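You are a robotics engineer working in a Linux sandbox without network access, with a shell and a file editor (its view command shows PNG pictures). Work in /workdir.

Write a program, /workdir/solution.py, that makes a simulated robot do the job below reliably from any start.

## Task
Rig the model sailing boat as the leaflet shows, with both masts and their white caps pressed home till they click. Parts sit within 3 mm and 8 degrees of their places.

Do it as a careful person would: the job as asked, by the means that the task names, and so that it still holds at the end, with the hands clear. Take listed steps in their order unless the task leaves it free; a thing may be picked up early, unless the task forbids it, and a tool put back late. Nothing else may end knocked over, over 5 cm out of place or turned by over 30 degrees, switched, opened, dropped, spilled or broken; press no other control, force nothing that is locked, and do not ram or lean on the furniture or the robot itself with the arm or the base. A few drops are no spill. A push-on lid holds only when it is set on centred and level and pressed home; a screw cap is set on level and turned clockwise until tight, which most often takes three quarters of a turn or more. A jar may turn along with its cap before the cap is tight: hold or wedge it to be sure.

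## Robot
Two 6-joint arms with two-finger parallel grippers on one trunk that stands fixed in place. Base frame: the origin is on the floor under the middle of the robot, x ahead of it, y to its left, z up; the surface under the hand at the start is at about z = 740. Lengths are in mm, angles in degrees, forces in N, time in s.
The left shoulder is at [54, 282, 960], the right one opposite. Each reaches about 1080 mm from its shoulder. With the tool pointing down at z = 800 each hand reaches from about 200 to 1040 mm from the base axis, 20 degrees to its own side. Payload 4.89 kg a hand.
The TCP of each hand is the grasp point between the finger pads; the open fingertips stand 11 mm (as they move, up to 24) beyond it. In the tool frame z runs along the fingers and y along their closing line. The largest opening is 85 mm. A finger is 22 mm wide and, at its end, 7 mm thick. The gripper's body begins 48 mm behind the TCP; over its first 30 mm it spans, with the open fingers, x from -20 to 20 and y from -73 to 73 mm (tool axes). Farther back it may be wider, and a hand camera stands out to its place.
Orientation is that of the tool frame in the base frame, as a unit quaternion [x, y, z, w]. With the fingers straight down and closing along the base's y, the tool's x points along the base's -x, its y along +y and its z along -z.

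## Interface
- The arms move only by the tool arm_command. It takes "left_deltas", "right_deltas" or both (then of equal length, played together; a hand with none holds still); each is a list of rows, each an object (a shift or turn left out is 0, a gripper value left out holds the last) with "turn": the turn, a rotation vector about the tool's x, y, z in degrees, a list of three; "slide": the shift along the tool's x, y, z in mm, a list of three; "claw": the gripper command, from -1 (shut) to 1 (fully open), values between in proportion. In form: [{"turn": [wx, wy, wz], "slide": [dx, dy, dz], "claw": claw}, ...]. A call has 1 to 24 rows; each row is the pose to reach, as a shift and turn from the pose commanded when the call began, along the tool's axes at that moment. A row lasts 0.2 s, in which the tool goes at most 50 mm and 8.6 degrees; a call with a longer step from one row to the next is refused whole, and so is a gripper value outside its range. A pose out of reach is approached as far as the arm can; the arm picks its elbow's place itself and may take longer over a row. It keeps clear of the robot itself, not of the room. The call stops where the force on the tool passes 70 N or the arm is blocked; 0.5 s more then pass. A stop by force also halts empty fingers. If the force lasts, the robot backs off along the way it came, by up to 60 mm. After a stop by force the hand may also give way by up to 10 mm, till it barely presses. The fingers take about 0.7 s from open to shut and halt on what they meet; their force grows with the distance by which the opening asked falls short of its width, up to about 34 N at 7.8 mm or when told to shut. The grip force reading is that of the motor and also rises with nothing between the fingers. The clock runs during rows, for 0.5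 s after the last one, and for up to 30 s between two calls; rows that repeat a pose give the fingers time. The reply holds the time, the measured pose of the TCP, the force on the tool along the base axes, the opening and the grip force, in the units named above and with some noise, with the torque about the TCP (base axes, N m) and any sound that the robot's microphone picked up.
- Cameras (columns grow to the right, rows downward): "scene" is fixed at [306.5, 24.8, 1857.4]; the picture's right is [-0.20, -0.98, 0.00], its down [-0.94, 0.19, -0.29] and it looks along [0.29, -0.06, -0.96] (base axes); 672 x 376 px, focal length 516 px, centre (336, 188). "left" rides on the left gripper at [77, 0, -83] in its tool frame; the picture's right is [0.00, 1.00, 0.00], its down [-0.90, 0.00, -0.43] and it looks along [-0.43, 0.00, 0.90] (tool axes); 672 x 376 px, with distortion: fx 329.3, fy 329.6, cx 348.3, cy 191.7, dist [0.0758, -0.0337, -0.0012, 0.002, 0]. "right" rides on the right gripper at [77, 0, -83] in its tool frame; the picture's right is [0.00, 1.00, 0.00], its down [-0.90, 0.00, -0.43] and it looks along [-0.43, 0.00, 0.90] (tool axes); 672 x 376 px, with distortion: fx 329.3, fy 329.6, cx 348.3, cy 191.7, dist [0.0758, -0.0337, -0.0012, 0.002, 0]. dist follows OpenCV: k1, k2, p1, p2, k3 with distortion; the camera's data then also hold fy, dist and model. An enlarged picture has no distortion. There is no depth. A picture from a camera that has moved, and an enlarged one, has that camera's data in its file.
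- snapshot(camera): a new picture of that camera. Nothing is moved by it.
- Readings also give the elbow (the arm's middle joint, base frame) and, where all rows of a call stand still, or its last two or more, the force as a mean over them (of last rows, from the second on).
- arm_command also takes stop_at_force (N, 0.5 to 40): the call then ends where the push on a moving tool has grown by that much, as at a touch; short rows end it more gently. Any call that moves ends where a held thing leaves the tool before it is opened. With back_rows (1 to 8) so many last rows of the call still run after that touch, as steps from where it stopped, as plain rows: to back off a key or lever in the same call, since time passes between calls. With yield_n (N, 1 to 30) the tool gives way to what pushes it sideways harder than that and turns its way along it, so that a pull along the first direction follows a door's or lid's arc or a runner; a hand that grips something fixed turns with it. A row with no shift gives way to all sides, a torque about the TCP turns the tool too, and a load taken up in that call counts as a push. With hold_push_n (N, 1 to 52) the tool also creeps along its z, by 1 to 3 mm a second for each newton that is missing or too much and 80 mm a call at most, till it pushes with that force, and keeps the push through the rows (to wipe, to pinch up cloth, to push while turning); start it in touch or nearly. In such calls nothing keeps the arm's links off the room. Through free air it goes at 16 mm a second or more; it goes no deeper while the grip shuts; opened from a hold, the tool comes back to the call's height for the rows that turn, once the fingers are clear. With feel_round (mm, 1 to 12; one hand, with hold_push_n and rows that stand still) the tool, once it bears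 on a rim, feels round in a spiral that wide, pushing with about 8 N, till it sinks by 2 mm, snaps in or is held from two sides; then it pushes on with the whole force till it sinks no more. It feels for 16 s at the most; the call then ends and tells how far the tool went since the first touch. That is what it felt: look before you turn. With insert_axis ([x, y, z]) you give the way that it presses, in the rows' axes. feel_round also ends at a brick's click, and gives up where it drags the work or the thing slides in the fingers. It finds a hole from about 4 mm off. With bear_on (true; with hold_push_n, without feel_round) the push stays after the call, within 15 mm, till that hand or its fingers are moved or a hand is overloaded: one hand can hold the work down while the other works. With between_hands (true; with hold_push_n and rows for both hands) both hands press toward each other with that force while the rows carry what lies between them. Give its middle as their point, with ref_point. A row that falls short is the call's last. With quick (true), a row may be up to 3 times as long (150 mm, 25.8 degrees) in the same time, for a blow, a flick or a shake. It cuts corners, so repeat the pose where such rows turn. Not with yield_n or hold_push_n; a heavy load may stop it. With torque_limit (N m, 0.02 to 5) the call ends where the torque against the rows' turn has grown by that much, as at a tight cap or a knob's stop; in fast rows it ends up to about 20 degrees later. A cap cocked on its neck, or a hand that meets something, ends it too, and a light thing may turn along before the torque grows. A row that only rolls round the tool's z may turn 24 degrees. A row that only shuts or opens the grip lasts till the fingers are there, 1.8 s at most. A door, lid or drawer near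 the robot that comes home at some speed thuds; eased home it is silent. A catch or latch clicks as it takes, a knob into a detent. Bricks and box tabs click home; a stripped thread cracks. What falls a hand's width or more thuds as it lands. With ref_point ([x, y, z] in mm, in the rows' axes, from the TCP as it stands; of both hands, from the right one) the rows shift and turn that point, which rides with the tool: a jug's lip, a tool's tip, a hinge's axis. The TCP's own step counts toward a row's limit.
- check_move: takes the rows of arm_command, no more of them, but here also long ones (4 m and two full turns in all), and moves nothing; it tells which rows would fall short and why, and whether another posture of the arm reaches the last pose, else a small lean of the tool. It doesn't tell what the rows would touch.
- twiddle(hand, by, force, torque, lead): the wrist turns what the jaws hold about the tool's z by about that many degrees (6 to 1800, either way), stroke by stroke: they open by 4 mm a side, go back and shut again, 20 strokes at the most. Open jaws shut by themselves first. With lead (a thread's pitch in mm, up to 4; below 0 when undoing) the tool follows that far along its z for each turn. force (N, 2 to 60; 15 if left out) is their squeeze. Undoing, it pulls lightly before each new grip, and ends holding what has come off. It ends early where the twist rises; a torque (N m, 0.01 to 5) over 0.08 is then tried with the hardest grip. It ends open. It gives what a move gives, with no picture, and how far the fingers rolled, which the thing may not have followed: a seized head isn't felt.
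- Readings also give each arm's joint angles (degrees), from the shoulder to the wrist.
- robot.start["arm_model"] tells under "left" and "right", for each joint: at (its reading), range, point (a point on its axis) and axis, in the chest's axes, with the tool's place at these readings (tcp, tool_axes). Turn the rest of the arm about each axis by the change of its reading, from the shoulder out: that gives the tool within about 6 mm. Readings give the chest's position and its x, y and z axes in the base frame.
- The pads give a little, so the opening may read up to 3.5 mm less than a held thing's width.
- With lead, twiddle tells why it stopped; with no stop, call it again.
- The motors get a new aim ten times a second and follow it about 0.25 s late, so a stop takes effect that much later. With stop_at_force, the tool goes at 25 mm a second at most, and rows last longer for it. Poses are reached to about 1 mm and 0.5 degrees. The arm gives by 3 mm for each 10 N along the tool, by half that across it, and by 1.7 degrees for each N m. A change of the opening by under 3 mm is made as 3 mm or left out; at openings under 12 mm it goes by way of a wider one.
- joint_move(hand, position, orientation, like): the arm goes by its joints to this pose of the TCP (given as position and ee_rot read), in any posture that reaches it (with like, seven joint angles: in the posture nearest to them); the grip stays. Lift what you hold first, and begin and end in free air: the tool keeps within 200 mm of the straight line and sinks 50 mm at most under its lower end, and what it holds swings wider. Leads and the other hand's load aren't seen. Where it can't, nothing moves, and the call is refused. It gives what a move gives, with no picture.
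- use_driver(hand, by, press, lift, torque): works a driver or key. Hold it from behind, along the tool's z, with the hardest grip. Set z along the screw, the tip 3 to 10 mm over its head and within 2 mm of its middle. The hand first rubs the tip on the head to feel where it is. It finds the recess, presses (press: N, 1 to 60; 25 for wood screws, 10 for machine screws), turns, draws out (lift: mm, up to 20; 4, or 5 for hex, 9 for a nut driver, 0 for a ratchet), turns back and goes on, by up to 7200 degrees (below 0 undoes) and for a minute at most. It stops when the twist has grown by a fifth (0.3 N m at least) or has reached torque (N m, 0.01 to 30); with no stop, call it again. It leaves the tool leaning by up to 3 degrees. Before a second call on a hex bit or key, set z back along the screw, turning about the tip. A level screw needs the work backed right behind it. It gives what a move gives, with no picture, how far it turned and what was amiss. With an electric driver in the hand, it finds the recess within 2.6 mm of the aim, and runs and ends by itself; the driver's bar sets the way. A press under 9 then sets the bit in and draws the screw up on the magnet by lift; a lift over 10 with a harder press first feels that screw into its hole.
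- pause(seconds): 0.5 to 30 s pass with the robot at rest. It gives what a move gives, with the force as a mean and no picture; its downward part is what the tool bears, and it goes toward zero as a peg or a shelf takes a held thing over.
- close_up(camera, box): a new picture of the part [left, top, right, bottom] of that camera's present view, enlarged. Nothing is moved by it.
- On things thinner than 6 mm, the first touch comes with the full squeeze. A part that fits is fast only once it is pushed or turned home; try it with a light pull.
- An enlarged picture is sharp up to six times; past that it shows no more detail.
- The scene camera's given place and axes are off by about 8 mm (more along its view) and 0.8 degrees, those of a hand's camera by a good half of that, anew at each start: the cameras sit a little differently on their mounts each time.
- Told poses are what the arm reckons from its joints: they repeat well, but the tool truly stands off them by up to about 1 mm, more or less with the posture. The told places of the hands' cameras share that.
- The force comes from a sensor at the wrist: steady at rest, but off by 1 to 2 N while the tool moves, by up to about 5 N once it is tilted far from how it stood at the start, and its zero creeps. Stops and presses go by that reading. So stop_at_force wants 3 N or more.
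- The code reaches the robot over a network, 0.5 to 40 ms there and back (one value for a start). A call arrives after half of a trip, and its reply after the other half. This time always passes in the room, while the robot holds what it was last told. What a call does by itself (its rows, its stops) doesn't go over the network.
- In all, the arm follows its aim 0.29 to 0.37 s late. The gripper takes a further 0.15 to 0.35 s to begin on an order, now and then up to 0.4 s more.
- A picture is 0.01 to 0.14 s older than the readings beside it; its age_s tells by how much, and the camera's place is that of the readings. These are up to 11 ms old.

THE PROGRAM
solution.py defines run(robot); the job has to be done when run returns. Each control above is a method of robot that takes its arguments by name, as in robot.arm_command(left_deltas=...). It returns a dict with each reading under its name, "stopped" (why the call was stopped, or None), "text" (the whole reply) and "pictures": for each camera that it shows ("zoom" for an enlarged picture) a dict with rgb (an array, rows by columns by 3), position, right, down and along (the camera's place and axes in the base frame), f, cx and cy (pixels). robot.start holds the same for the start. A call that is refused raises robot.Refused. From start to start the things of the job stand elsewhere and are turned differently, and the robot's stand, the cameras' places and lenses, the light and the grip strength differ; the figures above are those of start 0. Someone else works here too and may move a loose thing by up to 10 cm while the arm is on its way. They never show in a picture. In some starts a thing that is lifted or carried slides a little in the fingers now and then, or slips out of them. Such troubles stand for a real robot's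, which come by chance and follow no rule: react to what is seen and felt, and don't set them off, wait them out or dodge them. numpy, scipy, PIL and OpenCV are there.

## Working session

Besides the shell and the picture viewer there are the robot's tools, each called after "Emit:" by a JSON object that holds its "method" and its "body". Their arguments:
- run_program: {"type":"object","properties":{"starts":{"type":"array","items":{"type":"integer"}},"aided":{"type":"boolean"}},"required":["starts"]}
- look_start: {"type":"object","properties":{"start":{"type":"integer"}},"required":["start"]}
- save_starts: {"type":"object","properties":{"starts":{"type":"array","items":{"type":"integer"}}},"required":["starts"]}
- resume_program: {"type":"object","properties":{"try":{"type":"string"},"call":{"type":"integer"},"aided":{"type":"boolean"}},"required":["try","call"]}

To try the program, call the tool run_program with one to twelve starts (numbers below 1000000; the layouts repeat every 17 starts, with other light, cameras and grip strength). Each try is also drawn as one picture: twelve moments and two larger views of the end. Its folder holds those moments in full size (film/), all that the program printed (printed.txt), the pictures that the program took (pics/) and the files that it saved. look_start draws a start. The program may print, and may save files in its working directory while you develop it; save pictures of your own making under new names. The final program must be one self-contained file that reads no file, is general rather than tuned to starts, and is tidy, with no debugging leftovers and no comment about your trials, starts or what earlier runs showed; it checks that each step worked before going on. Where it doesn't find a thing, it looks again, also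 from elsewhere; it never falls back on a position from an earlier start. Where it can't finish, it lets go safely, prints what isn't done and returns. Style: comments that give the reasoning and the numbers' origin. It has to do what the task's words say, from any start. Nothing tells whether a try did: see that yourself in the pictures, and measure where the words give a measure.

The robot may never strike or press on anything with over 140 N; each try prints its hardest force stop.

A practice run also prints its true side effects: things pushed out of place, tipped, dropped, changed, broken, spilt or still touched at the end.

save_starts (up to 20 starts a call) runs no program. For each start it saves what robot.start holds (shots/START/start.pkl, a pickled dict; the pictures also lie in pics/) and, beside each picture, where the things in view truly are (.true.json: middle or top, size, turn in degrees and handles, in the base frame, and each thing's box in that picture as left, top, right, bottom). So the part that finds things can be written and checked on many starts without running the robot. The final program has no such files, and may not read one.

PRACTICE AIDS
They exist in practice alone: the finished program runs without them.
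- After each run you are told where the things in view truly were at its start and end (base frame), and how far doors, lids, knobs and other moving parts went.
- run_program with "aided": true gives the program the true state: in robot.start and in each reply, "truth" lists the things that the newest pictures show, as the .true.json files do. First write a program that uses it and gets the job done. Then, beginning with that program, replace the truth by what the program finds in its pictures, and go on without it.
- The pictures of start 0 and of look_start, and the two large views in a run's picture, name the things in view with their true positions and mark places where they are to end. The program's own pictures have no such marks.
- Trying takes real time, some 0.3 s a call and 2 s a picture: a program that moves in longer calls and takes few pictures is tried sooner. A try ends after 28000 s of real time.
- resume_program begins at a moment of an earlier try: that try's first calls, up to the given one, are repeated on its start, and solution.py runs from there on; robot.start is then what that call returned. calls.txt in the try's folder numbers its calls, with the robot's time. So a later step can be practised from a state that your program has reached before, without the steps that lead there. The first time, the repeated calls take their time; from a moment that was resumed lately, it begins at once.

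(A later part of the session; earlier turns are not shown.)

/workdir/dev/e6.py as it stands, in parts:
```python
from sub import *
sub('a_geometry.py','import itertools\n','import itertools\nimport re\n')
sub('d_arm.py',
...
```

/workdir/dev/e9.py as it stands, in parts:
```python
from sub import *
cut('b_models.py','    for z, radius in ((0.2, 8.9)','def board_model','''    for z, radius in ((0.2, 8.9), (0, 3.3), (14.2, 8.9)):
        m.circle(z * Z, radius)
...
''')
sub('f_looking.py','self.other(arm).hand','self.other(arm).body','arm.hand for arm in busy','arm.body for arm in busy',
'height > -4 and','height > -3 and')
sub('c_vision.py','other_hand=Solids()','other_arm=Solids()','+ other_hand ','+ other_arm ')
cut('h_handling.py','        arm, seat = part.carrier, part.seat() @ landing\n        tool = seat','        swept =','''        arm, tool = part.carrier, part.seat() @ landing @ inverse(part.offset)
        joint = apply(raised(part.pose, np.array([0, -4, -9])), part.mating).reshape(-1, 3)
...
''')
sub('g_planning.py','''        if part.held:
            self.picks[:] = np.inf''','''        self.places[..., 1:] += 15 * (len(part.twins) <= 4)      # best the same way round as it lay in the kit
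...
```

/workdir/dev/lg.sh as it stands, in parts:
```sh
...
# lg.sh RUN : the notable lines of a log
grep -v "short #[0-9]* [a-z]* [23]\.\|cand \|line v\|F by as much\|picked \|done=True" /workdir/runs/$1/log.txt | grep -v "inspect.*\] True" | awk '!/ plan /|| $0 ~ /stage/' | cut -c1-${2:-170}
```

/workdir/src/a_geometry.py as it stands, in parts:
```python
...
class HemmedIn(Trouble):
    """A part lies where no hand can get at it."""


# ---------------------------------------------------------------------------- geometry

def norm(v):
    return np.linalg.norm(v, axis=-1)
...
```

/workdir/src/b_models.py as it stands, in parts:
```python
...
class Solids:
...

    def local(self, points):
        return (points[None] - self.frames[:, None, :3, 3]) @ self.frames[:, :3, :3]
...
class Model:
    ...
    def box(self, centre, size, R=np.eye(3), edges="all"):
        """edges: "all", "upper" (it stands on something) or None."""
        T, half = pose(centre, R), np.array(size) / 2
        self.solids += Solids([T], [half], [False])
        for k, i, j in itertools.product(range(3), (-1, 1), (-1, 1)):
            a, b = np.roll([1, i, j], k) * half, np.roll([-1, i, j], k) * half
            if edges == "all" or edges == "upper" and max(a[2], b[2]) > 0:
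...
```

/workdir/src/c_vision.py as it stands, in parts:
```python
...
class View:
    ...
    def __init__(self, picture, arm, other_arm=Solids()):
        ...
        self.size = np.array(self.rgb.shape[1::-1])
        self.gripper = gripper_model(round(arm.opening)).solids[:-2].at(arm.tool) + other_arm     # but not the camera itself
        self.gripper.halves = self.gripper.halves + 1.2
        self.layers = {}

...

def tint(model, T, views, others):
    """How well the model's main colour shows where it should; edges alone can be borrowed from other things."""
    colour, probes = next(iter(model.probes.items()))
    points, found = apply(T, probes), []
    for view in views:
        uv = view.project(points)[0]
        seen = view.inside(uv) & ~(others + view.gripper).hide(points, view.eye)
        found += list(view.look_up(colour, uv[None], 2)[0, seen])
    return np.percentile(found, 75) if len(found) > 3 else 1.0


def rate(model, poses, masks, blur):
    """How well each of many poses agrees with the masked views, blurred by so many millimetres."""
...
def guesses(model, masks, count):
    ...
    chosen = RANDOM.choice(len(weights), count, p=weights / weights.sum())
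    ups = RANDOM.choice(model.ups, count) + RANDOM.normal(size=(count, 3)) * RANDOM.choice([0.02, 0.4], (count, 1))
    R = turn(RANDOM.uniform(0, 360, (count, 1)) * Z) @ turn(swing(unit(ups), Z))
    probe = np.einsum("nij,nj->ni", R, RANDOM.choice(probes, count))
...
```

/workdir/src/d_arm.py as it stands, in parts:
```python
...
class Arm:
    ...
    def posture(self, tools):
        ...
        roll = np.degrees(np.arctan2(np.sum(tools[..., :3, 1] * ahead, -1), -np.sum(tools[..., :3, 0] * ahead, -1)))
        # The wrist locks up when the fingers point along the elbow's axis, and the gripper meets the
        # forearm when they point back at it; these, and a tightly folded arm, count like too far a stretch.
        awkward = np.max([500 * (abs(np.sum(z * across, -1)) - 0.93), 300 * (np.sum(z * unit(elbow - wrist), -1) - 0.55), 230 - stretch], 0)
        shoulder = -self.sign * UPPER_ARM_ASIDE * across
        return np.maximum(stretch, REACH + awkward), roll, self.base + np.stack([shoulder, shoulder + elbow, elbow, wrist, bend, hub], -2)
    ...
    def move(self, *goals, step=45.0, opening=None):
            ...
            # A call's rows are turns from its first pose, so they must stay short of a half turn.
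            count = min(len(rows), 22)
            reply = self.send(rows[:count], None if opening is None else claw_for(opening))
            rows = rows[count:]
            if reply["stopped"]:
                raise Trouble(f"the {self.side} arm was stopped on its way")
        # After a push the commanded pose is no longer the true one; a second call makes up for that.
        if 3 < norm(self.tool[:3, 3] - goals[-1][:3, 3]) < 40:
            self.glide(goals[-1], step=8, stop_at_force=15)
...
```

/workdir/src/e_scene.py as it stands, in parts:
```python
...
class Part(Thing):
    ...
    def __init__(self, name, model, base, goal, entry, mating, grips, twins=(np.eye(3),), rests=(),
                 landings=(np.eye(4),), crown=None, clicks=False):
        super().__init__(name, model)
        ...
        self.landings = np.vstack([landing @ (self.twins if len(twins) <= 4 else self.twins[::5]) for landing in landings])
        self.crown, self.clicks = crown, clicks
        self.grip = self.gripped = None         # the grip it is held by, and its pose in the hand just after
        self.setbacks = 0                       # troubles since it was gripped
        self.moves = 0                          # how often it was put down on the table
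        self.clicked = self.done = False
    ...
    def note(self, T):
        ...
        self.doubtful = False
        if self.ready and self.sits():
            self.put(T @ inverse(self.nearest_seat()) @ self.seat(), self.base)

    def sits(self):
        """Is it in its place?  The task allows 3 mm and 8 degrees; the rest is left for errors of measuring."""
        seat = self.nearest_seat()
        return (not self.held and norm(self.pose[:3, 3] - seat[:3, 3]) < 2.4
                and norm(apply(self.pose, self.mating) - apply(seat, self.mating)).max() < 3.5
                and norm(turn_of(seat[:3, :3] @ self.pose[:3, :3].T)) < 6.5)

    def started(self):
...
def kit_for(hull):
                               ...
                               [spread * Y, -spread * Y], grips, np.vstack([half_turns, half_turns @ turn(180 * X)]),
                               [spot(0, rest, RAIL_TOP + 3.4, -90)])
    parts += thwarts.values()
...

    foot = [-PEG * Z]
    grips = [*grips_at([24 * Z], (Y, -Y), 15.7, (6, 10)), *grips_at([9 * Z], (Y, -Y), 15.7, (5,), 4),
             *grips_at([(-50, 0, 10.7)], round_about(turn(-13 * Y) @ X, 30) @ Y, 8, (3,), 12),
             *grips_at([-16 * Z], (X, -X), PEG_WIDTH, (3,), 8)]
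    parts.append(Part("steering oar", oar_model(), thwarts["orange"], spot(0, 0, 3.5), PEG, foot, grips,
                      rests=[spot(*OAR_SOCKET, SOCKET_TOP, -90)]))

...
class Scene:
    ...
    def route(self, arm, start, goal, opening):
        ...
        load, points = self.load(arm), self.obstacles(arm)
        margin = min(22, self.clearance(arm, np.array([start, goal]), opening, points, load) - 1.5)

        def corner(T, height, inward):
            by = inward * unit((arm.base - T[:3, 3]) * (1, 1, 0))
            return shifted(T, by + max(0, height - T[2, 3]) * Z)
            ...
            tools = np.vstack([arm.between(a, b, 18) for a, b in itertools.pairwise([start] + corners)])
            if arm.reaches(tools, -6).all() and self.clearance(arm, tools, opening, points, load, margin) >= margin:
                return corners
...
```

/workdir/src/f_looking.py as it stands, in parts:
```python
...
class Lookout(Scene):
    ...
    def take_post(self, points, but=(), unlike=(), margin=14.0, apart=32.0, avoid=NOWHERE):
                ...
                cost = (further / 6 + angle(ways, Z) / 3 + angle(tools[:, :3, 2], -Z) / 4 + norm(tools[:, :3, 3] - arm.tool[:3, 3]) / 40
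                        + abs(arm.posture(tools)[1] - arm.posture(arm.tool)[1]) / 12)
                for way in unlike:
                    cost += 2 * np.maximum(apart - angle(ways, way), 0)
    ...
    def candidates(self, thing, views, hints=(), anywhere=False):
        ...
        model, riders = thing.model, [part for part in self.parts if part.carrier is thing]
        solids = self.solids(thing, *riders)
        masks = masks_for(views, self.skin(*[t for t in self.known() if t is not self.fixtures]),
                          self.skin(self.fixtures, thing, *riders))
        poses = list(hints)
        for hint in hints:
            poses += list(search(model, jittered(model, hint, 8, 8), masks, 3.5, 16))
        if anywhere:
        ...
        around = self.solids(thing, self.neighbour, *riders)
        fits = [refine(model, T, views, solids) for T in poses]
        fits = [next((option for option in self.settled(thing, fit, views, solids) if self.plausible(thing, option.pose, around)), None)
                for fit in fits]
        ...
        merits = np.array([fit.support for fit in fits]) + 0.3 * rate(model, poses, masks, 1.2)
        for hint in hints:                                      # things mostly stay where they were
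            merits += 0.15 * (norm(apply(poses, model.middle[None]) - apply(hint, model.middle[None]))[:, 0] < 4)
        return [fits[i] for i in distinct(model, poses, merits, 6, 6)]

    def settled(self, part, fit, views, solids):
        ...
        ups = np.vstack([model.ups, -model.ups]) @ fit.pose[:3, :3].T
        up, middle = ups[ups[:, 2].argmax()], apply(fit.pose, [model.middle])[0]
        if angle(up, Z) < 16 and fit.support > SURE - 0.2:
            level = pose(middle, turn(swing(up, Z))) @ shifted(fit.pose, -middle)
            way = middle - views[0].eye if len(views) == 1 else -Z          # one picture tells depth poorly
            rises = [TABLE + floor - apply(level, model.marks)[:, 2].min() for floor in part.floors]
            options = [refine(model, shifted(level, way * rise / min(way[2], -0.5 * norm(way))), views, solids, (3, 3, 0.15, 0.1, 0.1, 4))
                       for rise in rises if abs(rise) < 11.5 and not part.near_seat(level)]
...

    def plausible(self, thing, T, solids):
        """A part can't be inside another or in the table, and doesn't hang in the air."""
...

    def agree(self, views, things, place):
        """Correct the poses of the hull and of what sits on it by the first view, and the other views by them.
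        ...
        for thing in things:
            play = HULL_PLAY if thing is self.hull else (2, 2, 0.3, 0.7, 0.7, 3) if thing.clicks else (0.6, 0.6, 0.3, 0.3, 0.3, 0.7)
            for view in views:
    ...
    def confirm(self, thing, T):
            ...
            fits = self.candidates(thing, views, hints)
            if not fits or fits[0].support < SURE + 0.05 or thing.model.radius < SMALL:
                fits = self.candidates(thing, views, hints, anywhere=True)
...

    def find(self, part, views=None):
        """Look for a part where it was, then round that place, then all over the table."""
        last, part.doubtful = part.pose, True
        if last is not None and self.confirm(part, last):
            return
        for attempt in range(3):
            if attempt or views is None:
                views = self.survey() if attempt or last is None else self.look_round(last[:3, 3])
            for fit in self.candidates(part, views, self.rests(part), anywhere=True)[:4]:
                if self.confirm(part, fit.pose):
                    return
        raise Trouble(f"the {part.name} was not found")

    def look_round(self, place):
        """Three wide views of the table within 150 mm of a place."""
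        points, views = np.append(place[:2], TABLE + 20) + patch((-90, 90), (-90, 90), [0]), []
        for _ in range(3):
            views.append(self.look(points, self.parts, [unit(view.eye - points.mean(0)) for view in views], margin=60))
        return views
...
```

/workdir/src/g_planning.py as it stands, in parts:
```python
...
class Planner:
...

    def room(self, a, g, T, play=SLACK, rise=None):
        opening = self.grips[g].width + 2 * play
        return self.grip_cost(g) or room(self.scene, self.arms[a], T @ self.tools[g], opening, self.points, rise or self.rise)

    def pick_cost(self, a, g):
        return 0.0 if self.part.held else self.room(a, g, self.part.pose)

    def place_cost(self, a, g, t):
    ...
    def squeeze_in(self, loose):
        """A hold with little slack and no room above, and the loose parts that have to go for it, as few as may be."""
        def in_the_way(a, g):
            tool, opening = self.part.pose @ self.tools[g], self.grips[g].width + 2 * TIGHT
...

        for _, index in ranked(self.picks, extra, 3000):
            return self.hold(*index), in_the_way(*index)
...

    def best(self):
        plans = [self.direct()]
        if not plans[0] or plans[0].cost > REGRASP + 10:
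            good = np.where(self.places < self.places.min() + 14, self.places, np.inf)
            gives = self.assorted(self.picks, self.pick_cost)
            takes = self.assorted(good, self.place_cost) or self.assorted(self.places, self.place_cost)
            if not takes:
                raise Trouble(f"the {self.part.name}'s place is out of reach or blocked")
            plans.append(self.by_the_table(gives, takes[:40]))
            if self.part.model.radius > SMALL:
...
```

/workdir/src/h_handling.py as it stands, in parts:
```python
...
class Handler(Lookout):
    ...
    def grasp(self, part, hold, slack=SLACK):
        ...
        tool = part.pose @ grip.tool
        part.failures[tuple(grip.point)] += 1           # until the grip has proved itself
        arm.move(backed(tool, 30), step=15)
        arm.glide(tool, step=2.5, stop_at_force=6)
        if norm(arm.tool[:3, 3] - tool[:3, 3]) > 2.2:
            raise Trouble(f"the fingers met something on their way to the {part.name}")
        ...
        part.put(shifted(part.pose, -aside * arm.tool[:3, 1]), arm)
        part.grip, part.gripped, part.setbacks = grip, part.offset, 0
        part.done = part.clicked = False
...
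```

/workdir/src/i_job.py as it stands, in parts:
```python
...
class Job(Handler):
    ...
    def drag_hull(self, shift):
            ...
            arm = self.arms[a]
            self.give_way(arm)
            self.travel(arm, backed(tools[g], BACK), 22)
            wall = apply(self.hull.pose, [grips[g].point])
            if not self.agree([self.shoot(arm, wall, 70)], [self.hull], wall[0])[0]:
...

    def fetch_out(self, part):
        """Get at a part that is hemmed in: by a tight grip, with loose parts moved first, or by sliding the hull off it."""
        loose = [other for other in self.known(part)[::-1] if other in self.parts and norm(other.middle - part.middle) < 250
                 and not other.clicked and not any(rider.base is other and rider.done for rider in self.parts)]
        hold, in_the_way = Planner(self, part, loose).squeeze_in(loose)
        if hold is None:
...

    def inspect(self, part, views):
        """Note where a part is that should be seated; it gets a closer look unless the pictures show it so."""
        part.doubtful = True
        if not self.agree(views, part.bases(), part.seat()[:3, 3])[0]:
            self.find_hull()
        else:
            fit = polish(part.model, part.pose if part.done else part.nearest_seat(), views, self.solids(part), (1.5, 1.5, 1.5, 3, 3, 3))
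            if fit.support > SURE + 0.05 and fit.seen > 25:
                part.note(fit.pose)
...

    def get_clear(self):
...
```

```bash
cd /workdir/dev && cat > e.py <<'E'
from sub import *
sub('b_models',
'''        T, half = pose(centre, R), np.array(size) / 2
        self.solids += Solids([T], [half], [False])
''','''        T, half = pose(centre, R), np.array(size) / 2
        sunk = 4 * Z * (edges == "upper")       # so that what lies in a thin plate is deep inside it
        self.solids += Solids([T @ pose(-sunk)], [half + sunk], [False])
''',
'''    def local(self, points):''','''    def grown(self, by):
        return Solids(self.frames, self.halves + by, self.rounds)

    def local(self, points):''')
sub('c_vision',
'''        self.gripper = gripper_model(round(arm.opening)).solids[:-2].at(arm.tool) + other_arm     # but not the camera itself
        self.gripper.halves = self.gripper.halves + 1.2
''','''        own = gripper_model(round(arm.opening)).solids[:-2]             # all but the camera itself
        self.gripper = (own.at(arm.tool) + other_arm).grown(1.2)
''',
'''    ups = RANDOM.choice(model.ups, count) + RANDOM.normal(size=(count, 3)) * RANDOM.choice([0.02, 0.4], (count, 1))
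''','''    ups = RANDOM.choice(model.ups, count) * RANDOM.choice([1, 1, -1], (count, 1))
    ups += RANDOM.normal(size=(count, 3)) * RANDOM.choice([0.02, 0.4], (count, 1))
''')
cut('c_vision','def tint(','def rate(','''def tint(model, T, views, others):
    """How well the model's colours show where they should; edges alone can be borrowed from other things."""
    found = []
    for view, (colour, probes) in itertools.product(views, model.probes.items()):
        points = apply(T, probes)
        uv = view.project(points)[0]
        seen = view.inside(uv) & ~(others + view.gripper).hide(points, view.eye)
        found += list(view.look_up(colour, uv[None], 2)[0, seen])
    return np.percentile(found, 75) if len(found) > 3 else 1.0


''')
sub('d_arm',
'''        # The wrist locks up when the fingers point along the elbow's axis, and the gripper meets the
        # forearm when they point back at it; these, and a tightly folded arm, count like too far a stretch.
        awkward = np.max([500 * (abs(np.sum(z * across, -1)) - 0.93), 300 * (np.sum(z * unit(elbow - wrist), -1) - 0.55), 230 - stretch], 0)
''','''        # The wrist locks up when the fingers point along the elbow's axis, and the gripper meets the forearm
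        # when they point back at it.  These count like too far a stretch, as does coming nearer to the trunk
        # or the shoulders than check_move allows.
        front = self.base + np.stack([wrist, bend, hub, hub + WRIST_TO_TCP * z])
        awkward = np.max([500 * (abs(np.sum(z * across, -1)) - 0.93), 300 * (np.sum(z * unit(elbow - wrist), -1) - 0.55),
                          230 - stretch, 222 - radius, 157 - norm((front[-1] - self.base)[..., :2]),
                          257 - (front[..., 0] + 0.3 * np.maximum(self.sign * front[..., 1], -100)).min(0)], 0)
''',
'''            count = min(len(rows), 22)
            reply = self.send(rows[:count], None if opening is None else claw_for(opening))
            rows = rows[count:]
            if reply["stopped"]:
''','''            call, rows = rows[:22], rows[22:]
            reply = self.send(call, None if opening is None else claw_for(opening))
            if reply["stopped"] or norm(self.tool[:3, 3] - call[-1][:3, 3]) > 40:
''',
"        if 3 < norm(self.tool[:3, 3] - goals[-1][:3, 3]) < 40:","        if norm(self.tool[:3, 3] - goals[-1][:3, 3]) > 3:")
sub('e_scene',
'''        if self.ready and self.sits():
            self.put(T @ inverse(self.nearest_seat()) @ self.seat(), self.base)
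''','''        if self.ready and self.sits():
            off = twist_of(inverse(self.nearest_seat()) @ T)
            self.put(T @ inverse(self.nearest_seat()) @ self.seat(), self.base)
''' if False else '''        if self.ready and self.sits():
            off = twist_of(inverse(self.seat()) @ T @ inverse(self.nearest_seat()) @ self.seat())
            self.put(self.seat() @ nudge(off * ((1, 1, 0, 0, 0, 1) if self.lies_flat else 1)), self.base)
''',
'''landings=(np.eye(4),), crown=None, clicks=False):''','''landings=(np.eye(4),), crown=None, clicks=False, lies_flat=False):''',
'''        self.crown, self.clicks = crown, clicks
''','''        self.crown, self.clicks, self.lies_flat = crown, clicks, lies_flat
''',
'''[spot(0, rest, RAIL_TOP + 3.4, -90)])''','''[spot(0, rest, RAIL_TOP + 3.4, -90)], lies_flat=True)''',
'''    foot = [-PEG * Z]
''','''    # The oar goes in upright; its blade's weight then tips it within the play of its peg.
    foot, sag = [-PEG * Z], pose(R=turn(-3 * Y))
''',
'''thwarts["orange"], spot(0, 0, 3.5), PEG, foot, grips,
                      rests=[spot(*OAR_SOCKET, SOCKET_TOP, -90)]))''','''thwarts["orange"], spot(0, 0, 3.5) @ sag, PEG, foot, grips,
                      rests=[spot(*OAR_SOCKET, SOCKET_TOP, -90)], landings=[inverse(sag)]))''',
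'''        margin = min(22, self.clearance(arm, np.array([start, goal]), opening, points, load) - 1.5)
''','''        margin = min(22, self.clearance(arm, np.array([start, goal]), opening, points, load) - 1.5)
        margin = max(margin, -2) if load else margin        # a load that is hooked under something must not be dragged
        spare = min(REACH - arm.posture(start)[0], 0) - 6
''',
"arm.reaches(tools, -6).all()","arm.reaches(tools, spare).all()")
sub('f_looking',
'''                        + abs(arm.posture(tools)[1] - arm.posture(arm.tool)[1]) / 12)
''','''                        + abs(arm.posture(tools)[1] - arm.posture(arm.tool)[1]) / 12 + RANDOM.uniform(0, 4, len(tools)))
''',
'''        solids = self.solids(thing, *riders)
        masks''','''        solids = self.solids(thing, *riders).grown(2)      # so that their edges aren't taken for its own
        masks''',
'''        poses = list(hints)
        for hint in hints:
''','''        poses = []
        for hint in hints:
''',
'''        fits = [refine(model, T, views, solids) for T in poses]
''','''        fits = [refine(model, T, views, solids) for T in poses + list(hints)]
        fits += [polish(model, hint, views, solids, (1.5, 1.5, 1, 1.5, 1.5, 2), tries=4) for hint in hints]
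''',
'''        for hint in hints:                                      # things mostly stay where they were
            merits += 0.15 * (norm(apply(poses, model.middle[None]) - apply(hint, model.middle[None]))[:, 0] < 4)
''','''        merits -= [0 if thing.held else 0.02 * max(self.leeway(thing, T, around) - 1.5, 0) for T in poses]
        for hint in hints:                                      # things mostly stay where and as they were
            near = norm(apply(poses, model.middle[None]) - apply(hint, model.middle[None]))[:, 0] < 4
            merits += near * (0.1 + 0.05 * (angle(poses[:, :3, 2], hint[:3, 2]) < 5))
''',
'''        up, middle = ups[ups[:, 2].argmax()], apply(fit.pose, [model.middle])[0]
        if angle(up, Z) < 16 and fit.support > SURE - 0.2:
            level = pose(middle, turn(swing(up, Z))) @ shifted(fit.pose, -middle)
            way = middle - views[0].eye if len(views) == 1 else -Z          # one picture tells depth poorly
''','''        up, middle = ups[ups[:, 2].argmax()], apply(fit.pose, [model.middle])[0]
        if angle(up, Z) < 16 and fit.support > SURE - 0.2:
            top = middle + up * ((apply(fit.pose, model.marks) - middle) @ up).max()    # which the pictures show best
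            level = pose(top, turn(swing(up, Z))) @ shifted(fit.pose, -top)
            way = middle - views[0].eye if len(views) == 1 else -Z          # one picture tells depth poorly
''',
'''(2, 2, 0.3, 0.7, 0.7, 3) if thing.clicks else (0.6, 0.6, 0.3, 0.3, 0.3, 0.7)''','''(2, 2, 0.3, 0.7, 0.7, 3) if thing.clicks else (0.6, 0.6, 0.05, 0.03, 0.03, 0.7)''',
'''fits[0].support < SURE + 0.05 or thing.model.radius < SMALL:''','''fits[0].support < SURE + 0.15 or thing.model.radius < SMALL:''',
'''        last, part.doubtful = part.pose, True
        if last is not None and self.confirm(part, last):
            return
''','''        last, part.doubtful = part.pose, True
        fooled = part.failures.total() % 3 == 2         # grips that keep failing may be aimed at a look-alike
        if last is not None and not fooled and self.confirm(part, last):
            return
''',
'''views = self.survey() if attempt or last is None else self.look_round(last[:3, 3])''','''views = self.survey() if attempt or last is None or fooled else self.look_round(last[:3, 3])''')
cut('f_looking','    def plausible(','    def agree(','''    def leeway(self, thing, T, solids):
        """A part's least gap to the solids and the table; below zero where it would be inside them."""
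        if thing.near_seat(T):
            return 0.0      # the models have no holes for pins and pegs
        skin = apply(T, np.vstack([thing.model.skin[::3], thing.model.solids.frames[:, :3, 3]]))
        return min(solids.gap(skin, 10), skin[:, 2].min() - TABLE)

    def plausible(self, thing, T, solids):
        """A part can't be inside another or in the table, and doesn't hang in the air."""
        if thing.held:
            hand = gripper_model(round(thing.grip.width)).solids.at(thing.carrier.tool)
            return -2 < hand.gap(apply(T, thing.model.skin), 5) < 2.5
        return -3 < self.leeway(thing, T, solids) < 6 and self.on_table(apply(T, [thing.model.middle]))[0]

''')
sub('g_planning',
'''    def pick_cost(self, a, g):
        return 0.0 if self.part.held else self.room(a, g, self.part.pose)
''','''    def snags(self, poses, points):
        """Would the part itself run into the points at any of the poses?"""
        points = points[norm(points - poses[0, :3, 3]) < 2 * self.part.model.radius + BACK + 30]
        return any(self.part.model.solids.at(T).gap(points, 1) < -2 for T in poses)

    def roofed(self, T):
        return self.snags(raised(T, steps(self.part.entry + 6, self.rise, 5)), self.points)

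    def pick_cost(self, a, g):
        return 0.0 if self.part.held else np.inf if self.pinned else self.room(a, g, self.part.pose)
''',
'''        if part.held:
            self.picks[:] = np.inf
''','''        self.pinned = self.roofed(part.pose)
        if part.held:
            self.picks[:] = np.inf
''',
'''            if not takes:
                raise Trouble(f"the {self.part.name}'s place is out of reach or blocked")
''','''            if not takes:
                raise Blocked(f"the {self.part.name}'s place is out of reach or blocked")
''',
'''    def best(self):
''','''    def best(self):
        if self.roofed(self.landings[0]):
            raise Blocked(f"something lies over the {self.part.name}'s place")
''')
cut('g_planning','        def in_the_way(a, g):','        for _, index in ranked(self.picks, extra','''        def hinders(points, a, g):
            tool, opening = self.part.pose @ self.tools[g], self.grips[g].width + 2 * TIGHT
            way_out = backed(raised(tool, CRAWL), steps(10, BACK, 5)) @ inverse(self.tools[g])
            return np.inf if self.snags(way_out, points) else room(self.scene, self.arms[a], tool, opening, points, CRAWL)

        def in_the_way(a, g):
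            return [other for other in loose if hinders(apply(other.pose, other.model.skin), a, g) > REGRASP]

        def extra(a, g):
            cost = self.grip_cost(g) or hinders(self.points, a, g)
            return cost + (np.isfinite(cost) and 3 * REGRASP * len(in_the_way(a, g)))

''')
sub('g_planning','''    def room(self, a, g, T, play=SLACK, rise=None):''','''    def room(self, a, g, T, play=SLACK):''','opening, self.points, rise or self.rise)','opening, self.points, self.rise)')
sub('a_geometry','''    """A part lies where no hand can get at it."""
''','''    """A part lies where no hand can get at it."""


class Blocked(Trouble):
    """A part's seat can't be got at."""
''')
sub('h_handling',
'''        self.give_way(arm)
        self.travel(arm, backed(before @ grip.tool, BACK), grip.width + 2 * slack)
''','''        part.failures[tuple(grip.point)] += 1           # until the grip has proved itself
        self.give_way(arm)
        self.travel(arm, backed(before @ grip.tool, BACK), grip.width + 2 * slack)
''','''        part.failures[tuple(grip.point)] += 1           # until the grip has proved itself
        arm.move(backed(tool, 30), step=15)
''','''        arm.move(backed(tool, 30), step=15)
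''')
sub('i_job',
'''        loose = [other for other in self.known(part)[::-1] if other in self.parts and norm(other.middle - part.middle) < 250
                 and not other.clicked and not any(rider.base is other and rider.done for rider in self.parts)]
''','''        loose = [other for other in self.loose_round(part, part.middle) if not Planner(self, other).pinned]
''',
'''    def fetch_out(self, part):''','''    def loose_round(self, part, place):
        """The other parts near a place that could be lifted off, the last in the leaflet first."""
        return [other for other in self.known(part)[::-1] if other in self.parts and norm(other.middle - place) < 250
                and not other.clicked and not any(rider.base is other and rider.done for rider in self.parts)]

    def clear_seat(self, part):
        """Put aside the stray part that lies nearest to a seat that is blocked."""
        seat = cKDTree(apply(part.seat(), part.model.skin))
        gaps = {other: seat.query(apply(other.pose, other.model.skin))[0].min()
                for other in self.loose_round(part, part.seat()[:3, 3]) if not other.done}
        if min(gaps.values(), default=np.inf) > BACK:
            raise Trouble(f"the {part.name}'s place is out of reach")
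        stray = min(gaps, key=gaps.get)
        self.put_by(part)
        self.find(stray)
        self.carry_out(stray, Planner(self, stray).aside())

    def fetch_out(self, part):''',
'''                return self.fetch_out(part)
''','''                return self.fetch_out(part)
            except Blocked:
                return self.clear_seat(part)
''')
cut('i_job','    def inspect(','    def get_clear(','''    def inspect(self, part, views):
        """Note where a part is that was just seated; it gets a closer look unless the pictures show it so."""
        part.doubtful = True
        if not self.agree(views, part.bases(), part.seat()[:3, 3])[0]:
            self.find_hull()
        else:
            fit = polish(part.model, part.nearest_seat(), views, self.solids(part), (1.5, 1.5, 1.5, 3, 3, 3))
            if fit.support > SURE + 0.05 and fit.seen > 25:
                part.note(fit.pose)
        if part.clicked and (part.doubtful or not part.sits()):
            part.note(part.seat())      # only a part that is home clicks
        elif part.doubtful or not part.sits():
            self.find(part)

    def still_sits(self, part):
        """Look at a part that was seated.  Taking it out again can do harm, so that needs plain evidence."""
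        views, seated = [], part.offset
        for _ in range(2):
            views.append(self.look(apply(part.pose, part.model.marks), [part], [unit(view.eye - part.middle) for view in views]))
            self.agree(views[-1:], part.bases(), part.seat()[:3, 3])
            fit = polish(part.model, part.pose, views[-1:], self.solids(part), (1, 1, 0.5, 1.5, 1.5, 1.5))
            if fit.support > SURE - 0.05 and fit.seen > 25:
                return True
        with contextlib.suppress(Trouble):
            self.find(part)
        if part.doubtful or part.sits(2):
            part.put(part.base.pose @ seated, part.base)
            part.doubtful = False
        return part.sits(2)

''')
sub('i_job','''                with contextlib.suppress(Trouble):
                    self.inspect(part, [self.look(apply(part.pose, part.model.marks), [part])])
                part.done = part.sits() and not part.doubtful
''','''                part.done = self.still_sits(part)
''')
sub('e_scene','''    def sits(self):
        """Is it in its place?  The task allows 3 mm and 8 degrees; the rest is left for errors of measuring."""
        seat = self.nearest_seat()
        return (not self.held and norm(self.pose[:3, 3] - seat[:3, 3]) < 2.4
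                and norm(apply(self.pose, self.mating) - apply(seat, self.mating)).max() < 3.5
                and norm(turn_of(seat[:3, :3] @ self.pose[:3, :3].T)) < 6.5)
''','''    def sits(self, lenience=1):
        """Is it in its place?  The task allows 3 mm and 8 degrees; the rest is left for errors of measuring."""
        seat = self.nearest_seat()
        return (not self.held and norm(self.pose[:3, 3] - seat[:3, 3]) < 2.4 * lenience
                and norm(apply(self.pose, self.mating) - apply(seat, self.mating)).max() < 3.5 * lenience
                and norm(turn_of(seat[:3, :3] @ self.pose[:3, :3].T)) < 6.5 * lenience)
''')
E
python3 e.py && sed -i 's/spy(Handler, .grasp., lambda s, r, dt, part, hold:/spy(Handler, "grasp", lambda s, r, dt, part, hold, *a:/' log.py && cat >> log.py <<'E'
spy(Job, 'still_sits', lambda s, r, dt, part: r and LOG['views'][-1].get('x', 1) and len(LOG['views']) - LOG.get('lastv', 0) == 1 and not LOG.update(lastv=len(LOG['views'])) or (log(f'  audit {part.name} v{len(LOG["views"]) - 1} {r}', miss(part)), LOG.update(lastv=len(LOG['views']))))
E
./b.sh run3; cat lib.py
```

```text
lint [] 2477
import glob,pickle,json,sys,time,os
for _f in sorted(glob.glob('/workdir/src/*.py')): exec(compile(open(_f).read(),_f,'exec'))
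np.set_printoptions(precision=2,suppress=True,linewidth=170)
STARTS=[17,18,19,20,21,22,24,25,27,28,29,31]
def raw(start):
    d=glob.glob(f'/workdir/runs/01[23]_start{start}')[0]
    V=pickle.load(open(d+'/views.pkl','rb'))
    for v,f in zip(V,sorted(glob.glob(d+'/pics/*zoom.png'))): v['rgb']=cv2.imread(f)[:,:,::-1].copy()
    return V
def truth(start):
    out={}
    for f in glob.glob(f'/workdir/shots/{start%17}/pics/*.true.json'):
        for t in json.load(open(f))['things']: out[(t['name'],tuple(t['centre']))]=t
    return list(out.values())
class FakeArm:
    def __init__(s,side): s.side=side; s.camera_error=np.eye(4); s.bias=np.zeros(3)
def views_of(start,cal=True):
    arms={s:FakeArm(s) for s in('left','right')}; out=[]
    for v in raw(start):
        a=arms[v['side']]; a.tool=v['tool']; a.opening=v['opening']; w=View(v,a); w.kind=v['kind']; out.append(w)
    if cal:
        c=pickle.load(open(f'/tmp/cal{start}.pkl','rb'))
        for s in arms: arms[s].camera_error=c[s]
    return arms,out
def overlay(view,items,others=None):
    im=view.rgb[:,:,::-1].copy()
    for m,T in items:
        e=m.edges[in_sight(m,T,view,others or Solids())]
        for u in view.project(outline(e,T,view.eye)[0])[0]: cv2.circle(im,tuple((u*16).astype(int)),14,(255,0,255),-1,cv2.LINE_AA,4)
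    return im
def show(ims,cols=2,scale=1,out='/tmp/m.png'):
    ims=list(ims)
    while len(ims)%cols: ims.append(ims[0]*0)
    cv2.imwrite(out,cv2.resize(np.vstack([np.hstack(ims[i:i+cols]) for i in range(0,len(ims),cols)]),None,fx=scale,fy=scale,interpolation=cv2.INTER_AREA))
def brief(T): return f'{T[:3,3].round(1)} yaw {np.degrees(np.arctan2(T[1,0],T[0,0])):.1f} tilt {angle(T[:3,2],Z):.1f}'
def logged(run):
    run=run.replace("s","_start")
    d=sorted(glob.glob(f'/workdir/runs/{run}*'),key=len)[0]; L=pickle.load(open(d+'/views.pkl','rb')); fs=sorted(glob.glob(d+'/pics/*zoom.png'),key=lambda f:int(os.path.basename(f).split('_')[0])); out=[]
    for l,f in zip(L,fs[len(fs)-len(L):] if len(fs)>len(L)+1 else fs):
        a=FakeArm(l['side']); a.tool=l['tool']; a.opening=l['opening']; last=[x for x in L if x['side']==l['side']][-1]; a.camera_error=last['err']; a.bias=last.get('bias',np.zeros(3))
        v=View(dict(rgb=cv2.imread(f)[:,:,::-1],f=l['f'],cx=l['centre'][0]+.5,cy=l['centre'][1]+.5,position=l['told'][:3,3],right=l['told'][:3,0],down=l['told'][:3,1],along=l['told'][:3,2]),a); v.things=l['things']; v.n=len(out); out.append(v)
    return out
def plain(v): return v.rgb[:,:,::-1].copy()

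def job_at(run, call):
    """Offline job from a checkpoint, arms at home."""
    g={}; 
    if 'restore' not in globals(): exec(open('/workdir/dev/log.py').read().replace("open('log.txt', 'w')","sys.stdout"),globals())
    path=f'/workdir/runs/{run.replace("s","_start")}/state_{call}.pkl'; S=pickle.load(open(path,'rb'))
    class R:
        start=S['start']
        def pause(s,**k): return S['start']
    j=restore(Job,R(),path)
    for a in j.arms: a.tool=a.home
    return j
```

```bash
cd /workdir/dev && cat > e.py <<'E'
from sub import *
cut('i_job','    def still_sits(','    def get_clear(','''    def still_sits(self, part):
        """Look at a part that was seated.  Taking it out again can do harm, so that needs plain evidence."""
        views, supports, seated = [], [], part.offset
        for _ in range(2):
            views.append(self.look(apply(part.pose, part.model.marks), [part], [unit(view.eye - part.middle) for view in views]))
            self.agree(views[-1:], part.bases(), part.seat()[:3, 3])
            fit = polish(part.model, part.pose, views[-1:], self.solids(part), (1, 1, 0.5, 1.5, 1.5, 1.5))
            supports += [fit.support] if fit.seen > 25 else []
            if max(supports, default=0) > SURE - 0.05:
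                return True
        if supports:
            with contextlib.suppress(Trouble):
                self.find(part)
            if not part.sits(2) or part.doubtful and max(supports) < SURE - 0.25:
                return False
        part.offset, part.carrier, part.doubtful = seated, part.base, False
        return True

''')
cut('f_looking','    def find(self, part','    def look_round(','''    def find(self, part, views=None):
        """Look for a part where it was, then round that place, then all over the table."""
        last, part.doubtful = part.pose, True
        fooled = part.misses > 1        # grips that keep failing may be aimed at a look-alike, so others come first
        part.misses *= not fooled
        if last is not None and not fooled and self.confirm(part, last):
            return
        for attempt in range(3):
            if attempt or views is None:
                views = self.survey() if attempt or last is None or fooled else self.look_round(last[:3, 3])
            poses = [fit.pose for fit in self.candidates(part, views, self.rests(part), anywhere=True)[:4]]
            if fooled:
                poses = [T for T in poses if norm(T[:3, 3] - last[:3, 3]) > 20][:2] + [last]
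            if any(self.confirm(part, T) for T in poses):
                return
        raise Trouble(f"the {part.name} was not found")

''')
sub('e_scene','''        self.moves = 0  ''','''        self.misses = 0                         # attempts in a row to grip it
        self.moves = 0  ''')
sub('h_handling','''        part.failures[tuple(grip.point)] += 1           # until the grip has proved itself
''','''        part.failures[tuple(grip.point)] += 1           # until the grip has proved itself
        part.misses += 1
''','part.grip, part.gripped, part.setbacks = grip, part.offset, 0','part.grip, part.gripped, part.setbacks, part.misses = grip, part.offset, 0, 0')
E
python3 e.py; sed -i '$d' log.py; cat >> log.py <<'E'
_ss = Job.still_sits
def still_sits(s, part):
    n = len(LOG['views']); r = _ss(s, part)
    if not r or len(LOG['views']) > n + 1: log(f'  audit {part.name} v{n}-{len(LOG["views"]) - 1} {r}', miss(part))
    return r
Job.still_sits = still_sits
E
./b.sh run3; cat > q.py <<'E'
from lib import *
import re
for run in sys.argv[1:]:
    d=f'/workdir/runs/{run.replace("s","_start")}'
    call=int(re.search(r'== stock.*call (\d+)',open(d+'/log.txt').read()).group(1))
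    j=job_at(run,call); print(run,[(a.posture(a.home)[0].round(), a.reaches(a.home)) for a in j.arms])
    for p in j.parts:
        if p.pose is None: continue
        try:
            pl=Planner(j,p); pin=pl.pinned; pl.best()
            if pin: print('  PINNED')
        except Trouble as e: print(p.name,e)
        p.done=True; p.put(p.seat(),p.base)
E
python3 q.py 025s18 025s27 2>&1 | cut -c1-150
```

```text
lint [] 2489
025s18 [(np.float64(681.0), np.True_), (np.float64(681.0), np.True_)]
name board the name board's place is out of reach or blocked
 plan aft keg cost 16 2s right pt [0. 0. 7.] w22 c1 tilt 30  right pt [0. 0. 7.] w22 c1 tilt 30
 plan forward keg cost 3 0s left pt [0. 0. 7.] w22 c0 tilt 15  left pt [0. 0. 7.] w22 c0 tilt 15
 plan orange thwart cost 8 1s right pt [0. 0. 0.] w77 c3 tilt 0  right pt [0. 0. 0.] w77 c3 tilt 0
 plan green thwart cost 13 1s left pt [ -0. -10.  -0.] w26 c2 tilt 15  left pt [ -0. -10.  -0.] w26 c2 tilt 15
 plan yellow thwart cost 8 1s left pt [0. 0. 0.] w70 c3 tilt 15  left pt [0. 0. 0.] w70 c3 tilt 15
 plan pole 1 cost 27 1s right pt [ 0. 70.  0.] w11 c12 tilt 15  right pt [ 0. 70.  0.] w11 c12 tilt 15
 plan pole 2 cost 10 0s right pt [ 0. 40.  0.] w11 c1 tilt 15  right pt [ 0. 40.  0.] w11 c1 tilt 15
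 plan pole 3 cost 8 0s right pt [ 0. 40.  0.] w11 c1 tilt 15  right pt [ 0. 40.  0.] w11 c1 tilt 15
 plan pole 4 cost 6 0s right pt [ 0. 40.  0.] w11 c1 tilt 15  right pt [ 0. 40.  0.] w11 c1 tilt 15
 plan pole 5 cost 5 0s right pt [ 0. 40.  0.] w11 c1 tilt 15  right pt [ 0. 40.  0.] w11 c1 tilt 15
 plan pole 6 cost 8 0s right pt [ 0. 55.  0.] w11 c1 tilt 0  right pt [ 0. 55.  0.] w11 c1 tilt 0
 plan steering oar cost 63 5s left pt [ 0.  0. 24.] w16 c1 tilt 13 stage [ 460.1   -7.4 1091.2] yaw 154.8 tilt 18.8 right pt [-50.    0.   10.7] w8 c1
 plan mainsail cost 58 4s left pt [0.  0.  5.5] w15 c0 tilt 0 stage [ 749.3  -11.  1183. ] yaw 162.0 tilt 78.6 right pt [  0.   0. 152.] w12 c0 tilt 3
 plan foresail cost 60 5s left pt [0.  0.  5.5] w15 c0 tilt 10 stage [ 483.4   71.2 1054.3] yaw -147.1 tilt 62.7 right pt [  0.    0.  122.5] w12 c0 t
 plan mainsail's cap cost 12 2s left pt [0. 0. 8.] w18 c1 tilt 15  left pt [0. 0. 8.] w18 c1 tilt 15
 plan foresail's cap cost 47 1s left pt [0. 0. 8.] w18 c1 tilt 29  left pt [0. 0. 8.] w18 c1 tilt 60
025s27 [(np.float64(681.0), np.True_), (np.float64(681.0), np.True_)]
 plan name board cost 8 1s left pt [49.  0. 14.] w6 c0 tilt 0  left pt [49.  0. 14.] w6 c0 tilt 6
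 plan aft keg cost 3 0s right pt [-0. -0. -7.] w22 c0 tilt 15  right pt [-0. -0. -7.] w22 c0 tilt 15
 plan forward keg cost 0 0s left pt [0. 0. 7.] w22 c0 tilt 0  left pt [0. 0. 7.] w22 c0 tilt 0
 plan orange thwart cost 3 0s left pt [0. 0. 0.] w77 c3 tilt 0  left pt [0. 0. 0.] w77 c3 tilt 0
 plan green thwart cost 11 3s left pt [ 0. 20.  0.] w26 c3 tilt 0  left pt [ 0. 20.  0.] w26 c3 tilt 0
 plan yellow thwart cost 3 0s left pt [0. 0. 0.] w70 c3 tilt 0  left pt [0. 0. 0.] w70 c3 tilt 0
 plan pole 1 cost 12 2s left pt [ 0. 55.  0.] w11 c1 tilt 0  left pt [ 0. 55.  0.] w11 c1 tilt 0
 plan pole 2 cost 1 0s left pt [ 0. 55.  0.] w11 c1 tilt 0  left pt [ 0. 55.  0.] w11 c1 tilt 0
 plan pole 3 cost 1 0s right pt [ 0. 55.  0.] w11 c1 tilt 0  right pt [ 0. 55.  0.] w11 c1 tilt 0
 plan pole 4 cost 1 0s right pt [ 0. 55.  0.] w11 c1 tilt 0  right pt [ 0. 55.  0.] w11 c1 tilt 0
 plan pole 5 cost 1 0s right pt [ 0. 55.  0.] w11 c1 tilt 0  right pt [ 0. 55.  0.] w11 c1 tilt 0
 plan pole 6 cost 1 0s right pt [ 0. 55.  0.] w11 c1 tilt 0  right pt [ 0. 55.  0.] w11 c1 tilt 0
 plan steering oar cost 0 0s left pt [ 0.  0. 24.] w16 c0 tilt 3  left pt [ 0.  0. 24.] w16 c0 tilt 0
 plan mainsail cost 47 14s left pt [0.  0.  5.5] w15 c0 tilt 5 stage [ 588.6   61.1 1147.7] yaw -167.5 tilt 61.8 right pt [  0.   0. 152.] w12 c0 tilt
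 plan foresail cost 0 0s left pt [  0.    0.  122.5] w12 c0 tilt 2  left pt [  0.    0.  122.5] w12 c0 tilt 0
 plan mainsail's cap cost 1 0s left pt [0. 0. 8.] w18 c1 tilt 0  left pt [0. 0. 8.] w18 c1 tilt 0
 plan foresail's cap cost 1 0s left pt [0. 0. 8.] w18 c0 tilt 0  left pt [0. 0. 8.] w18 c0 tilt 0
```

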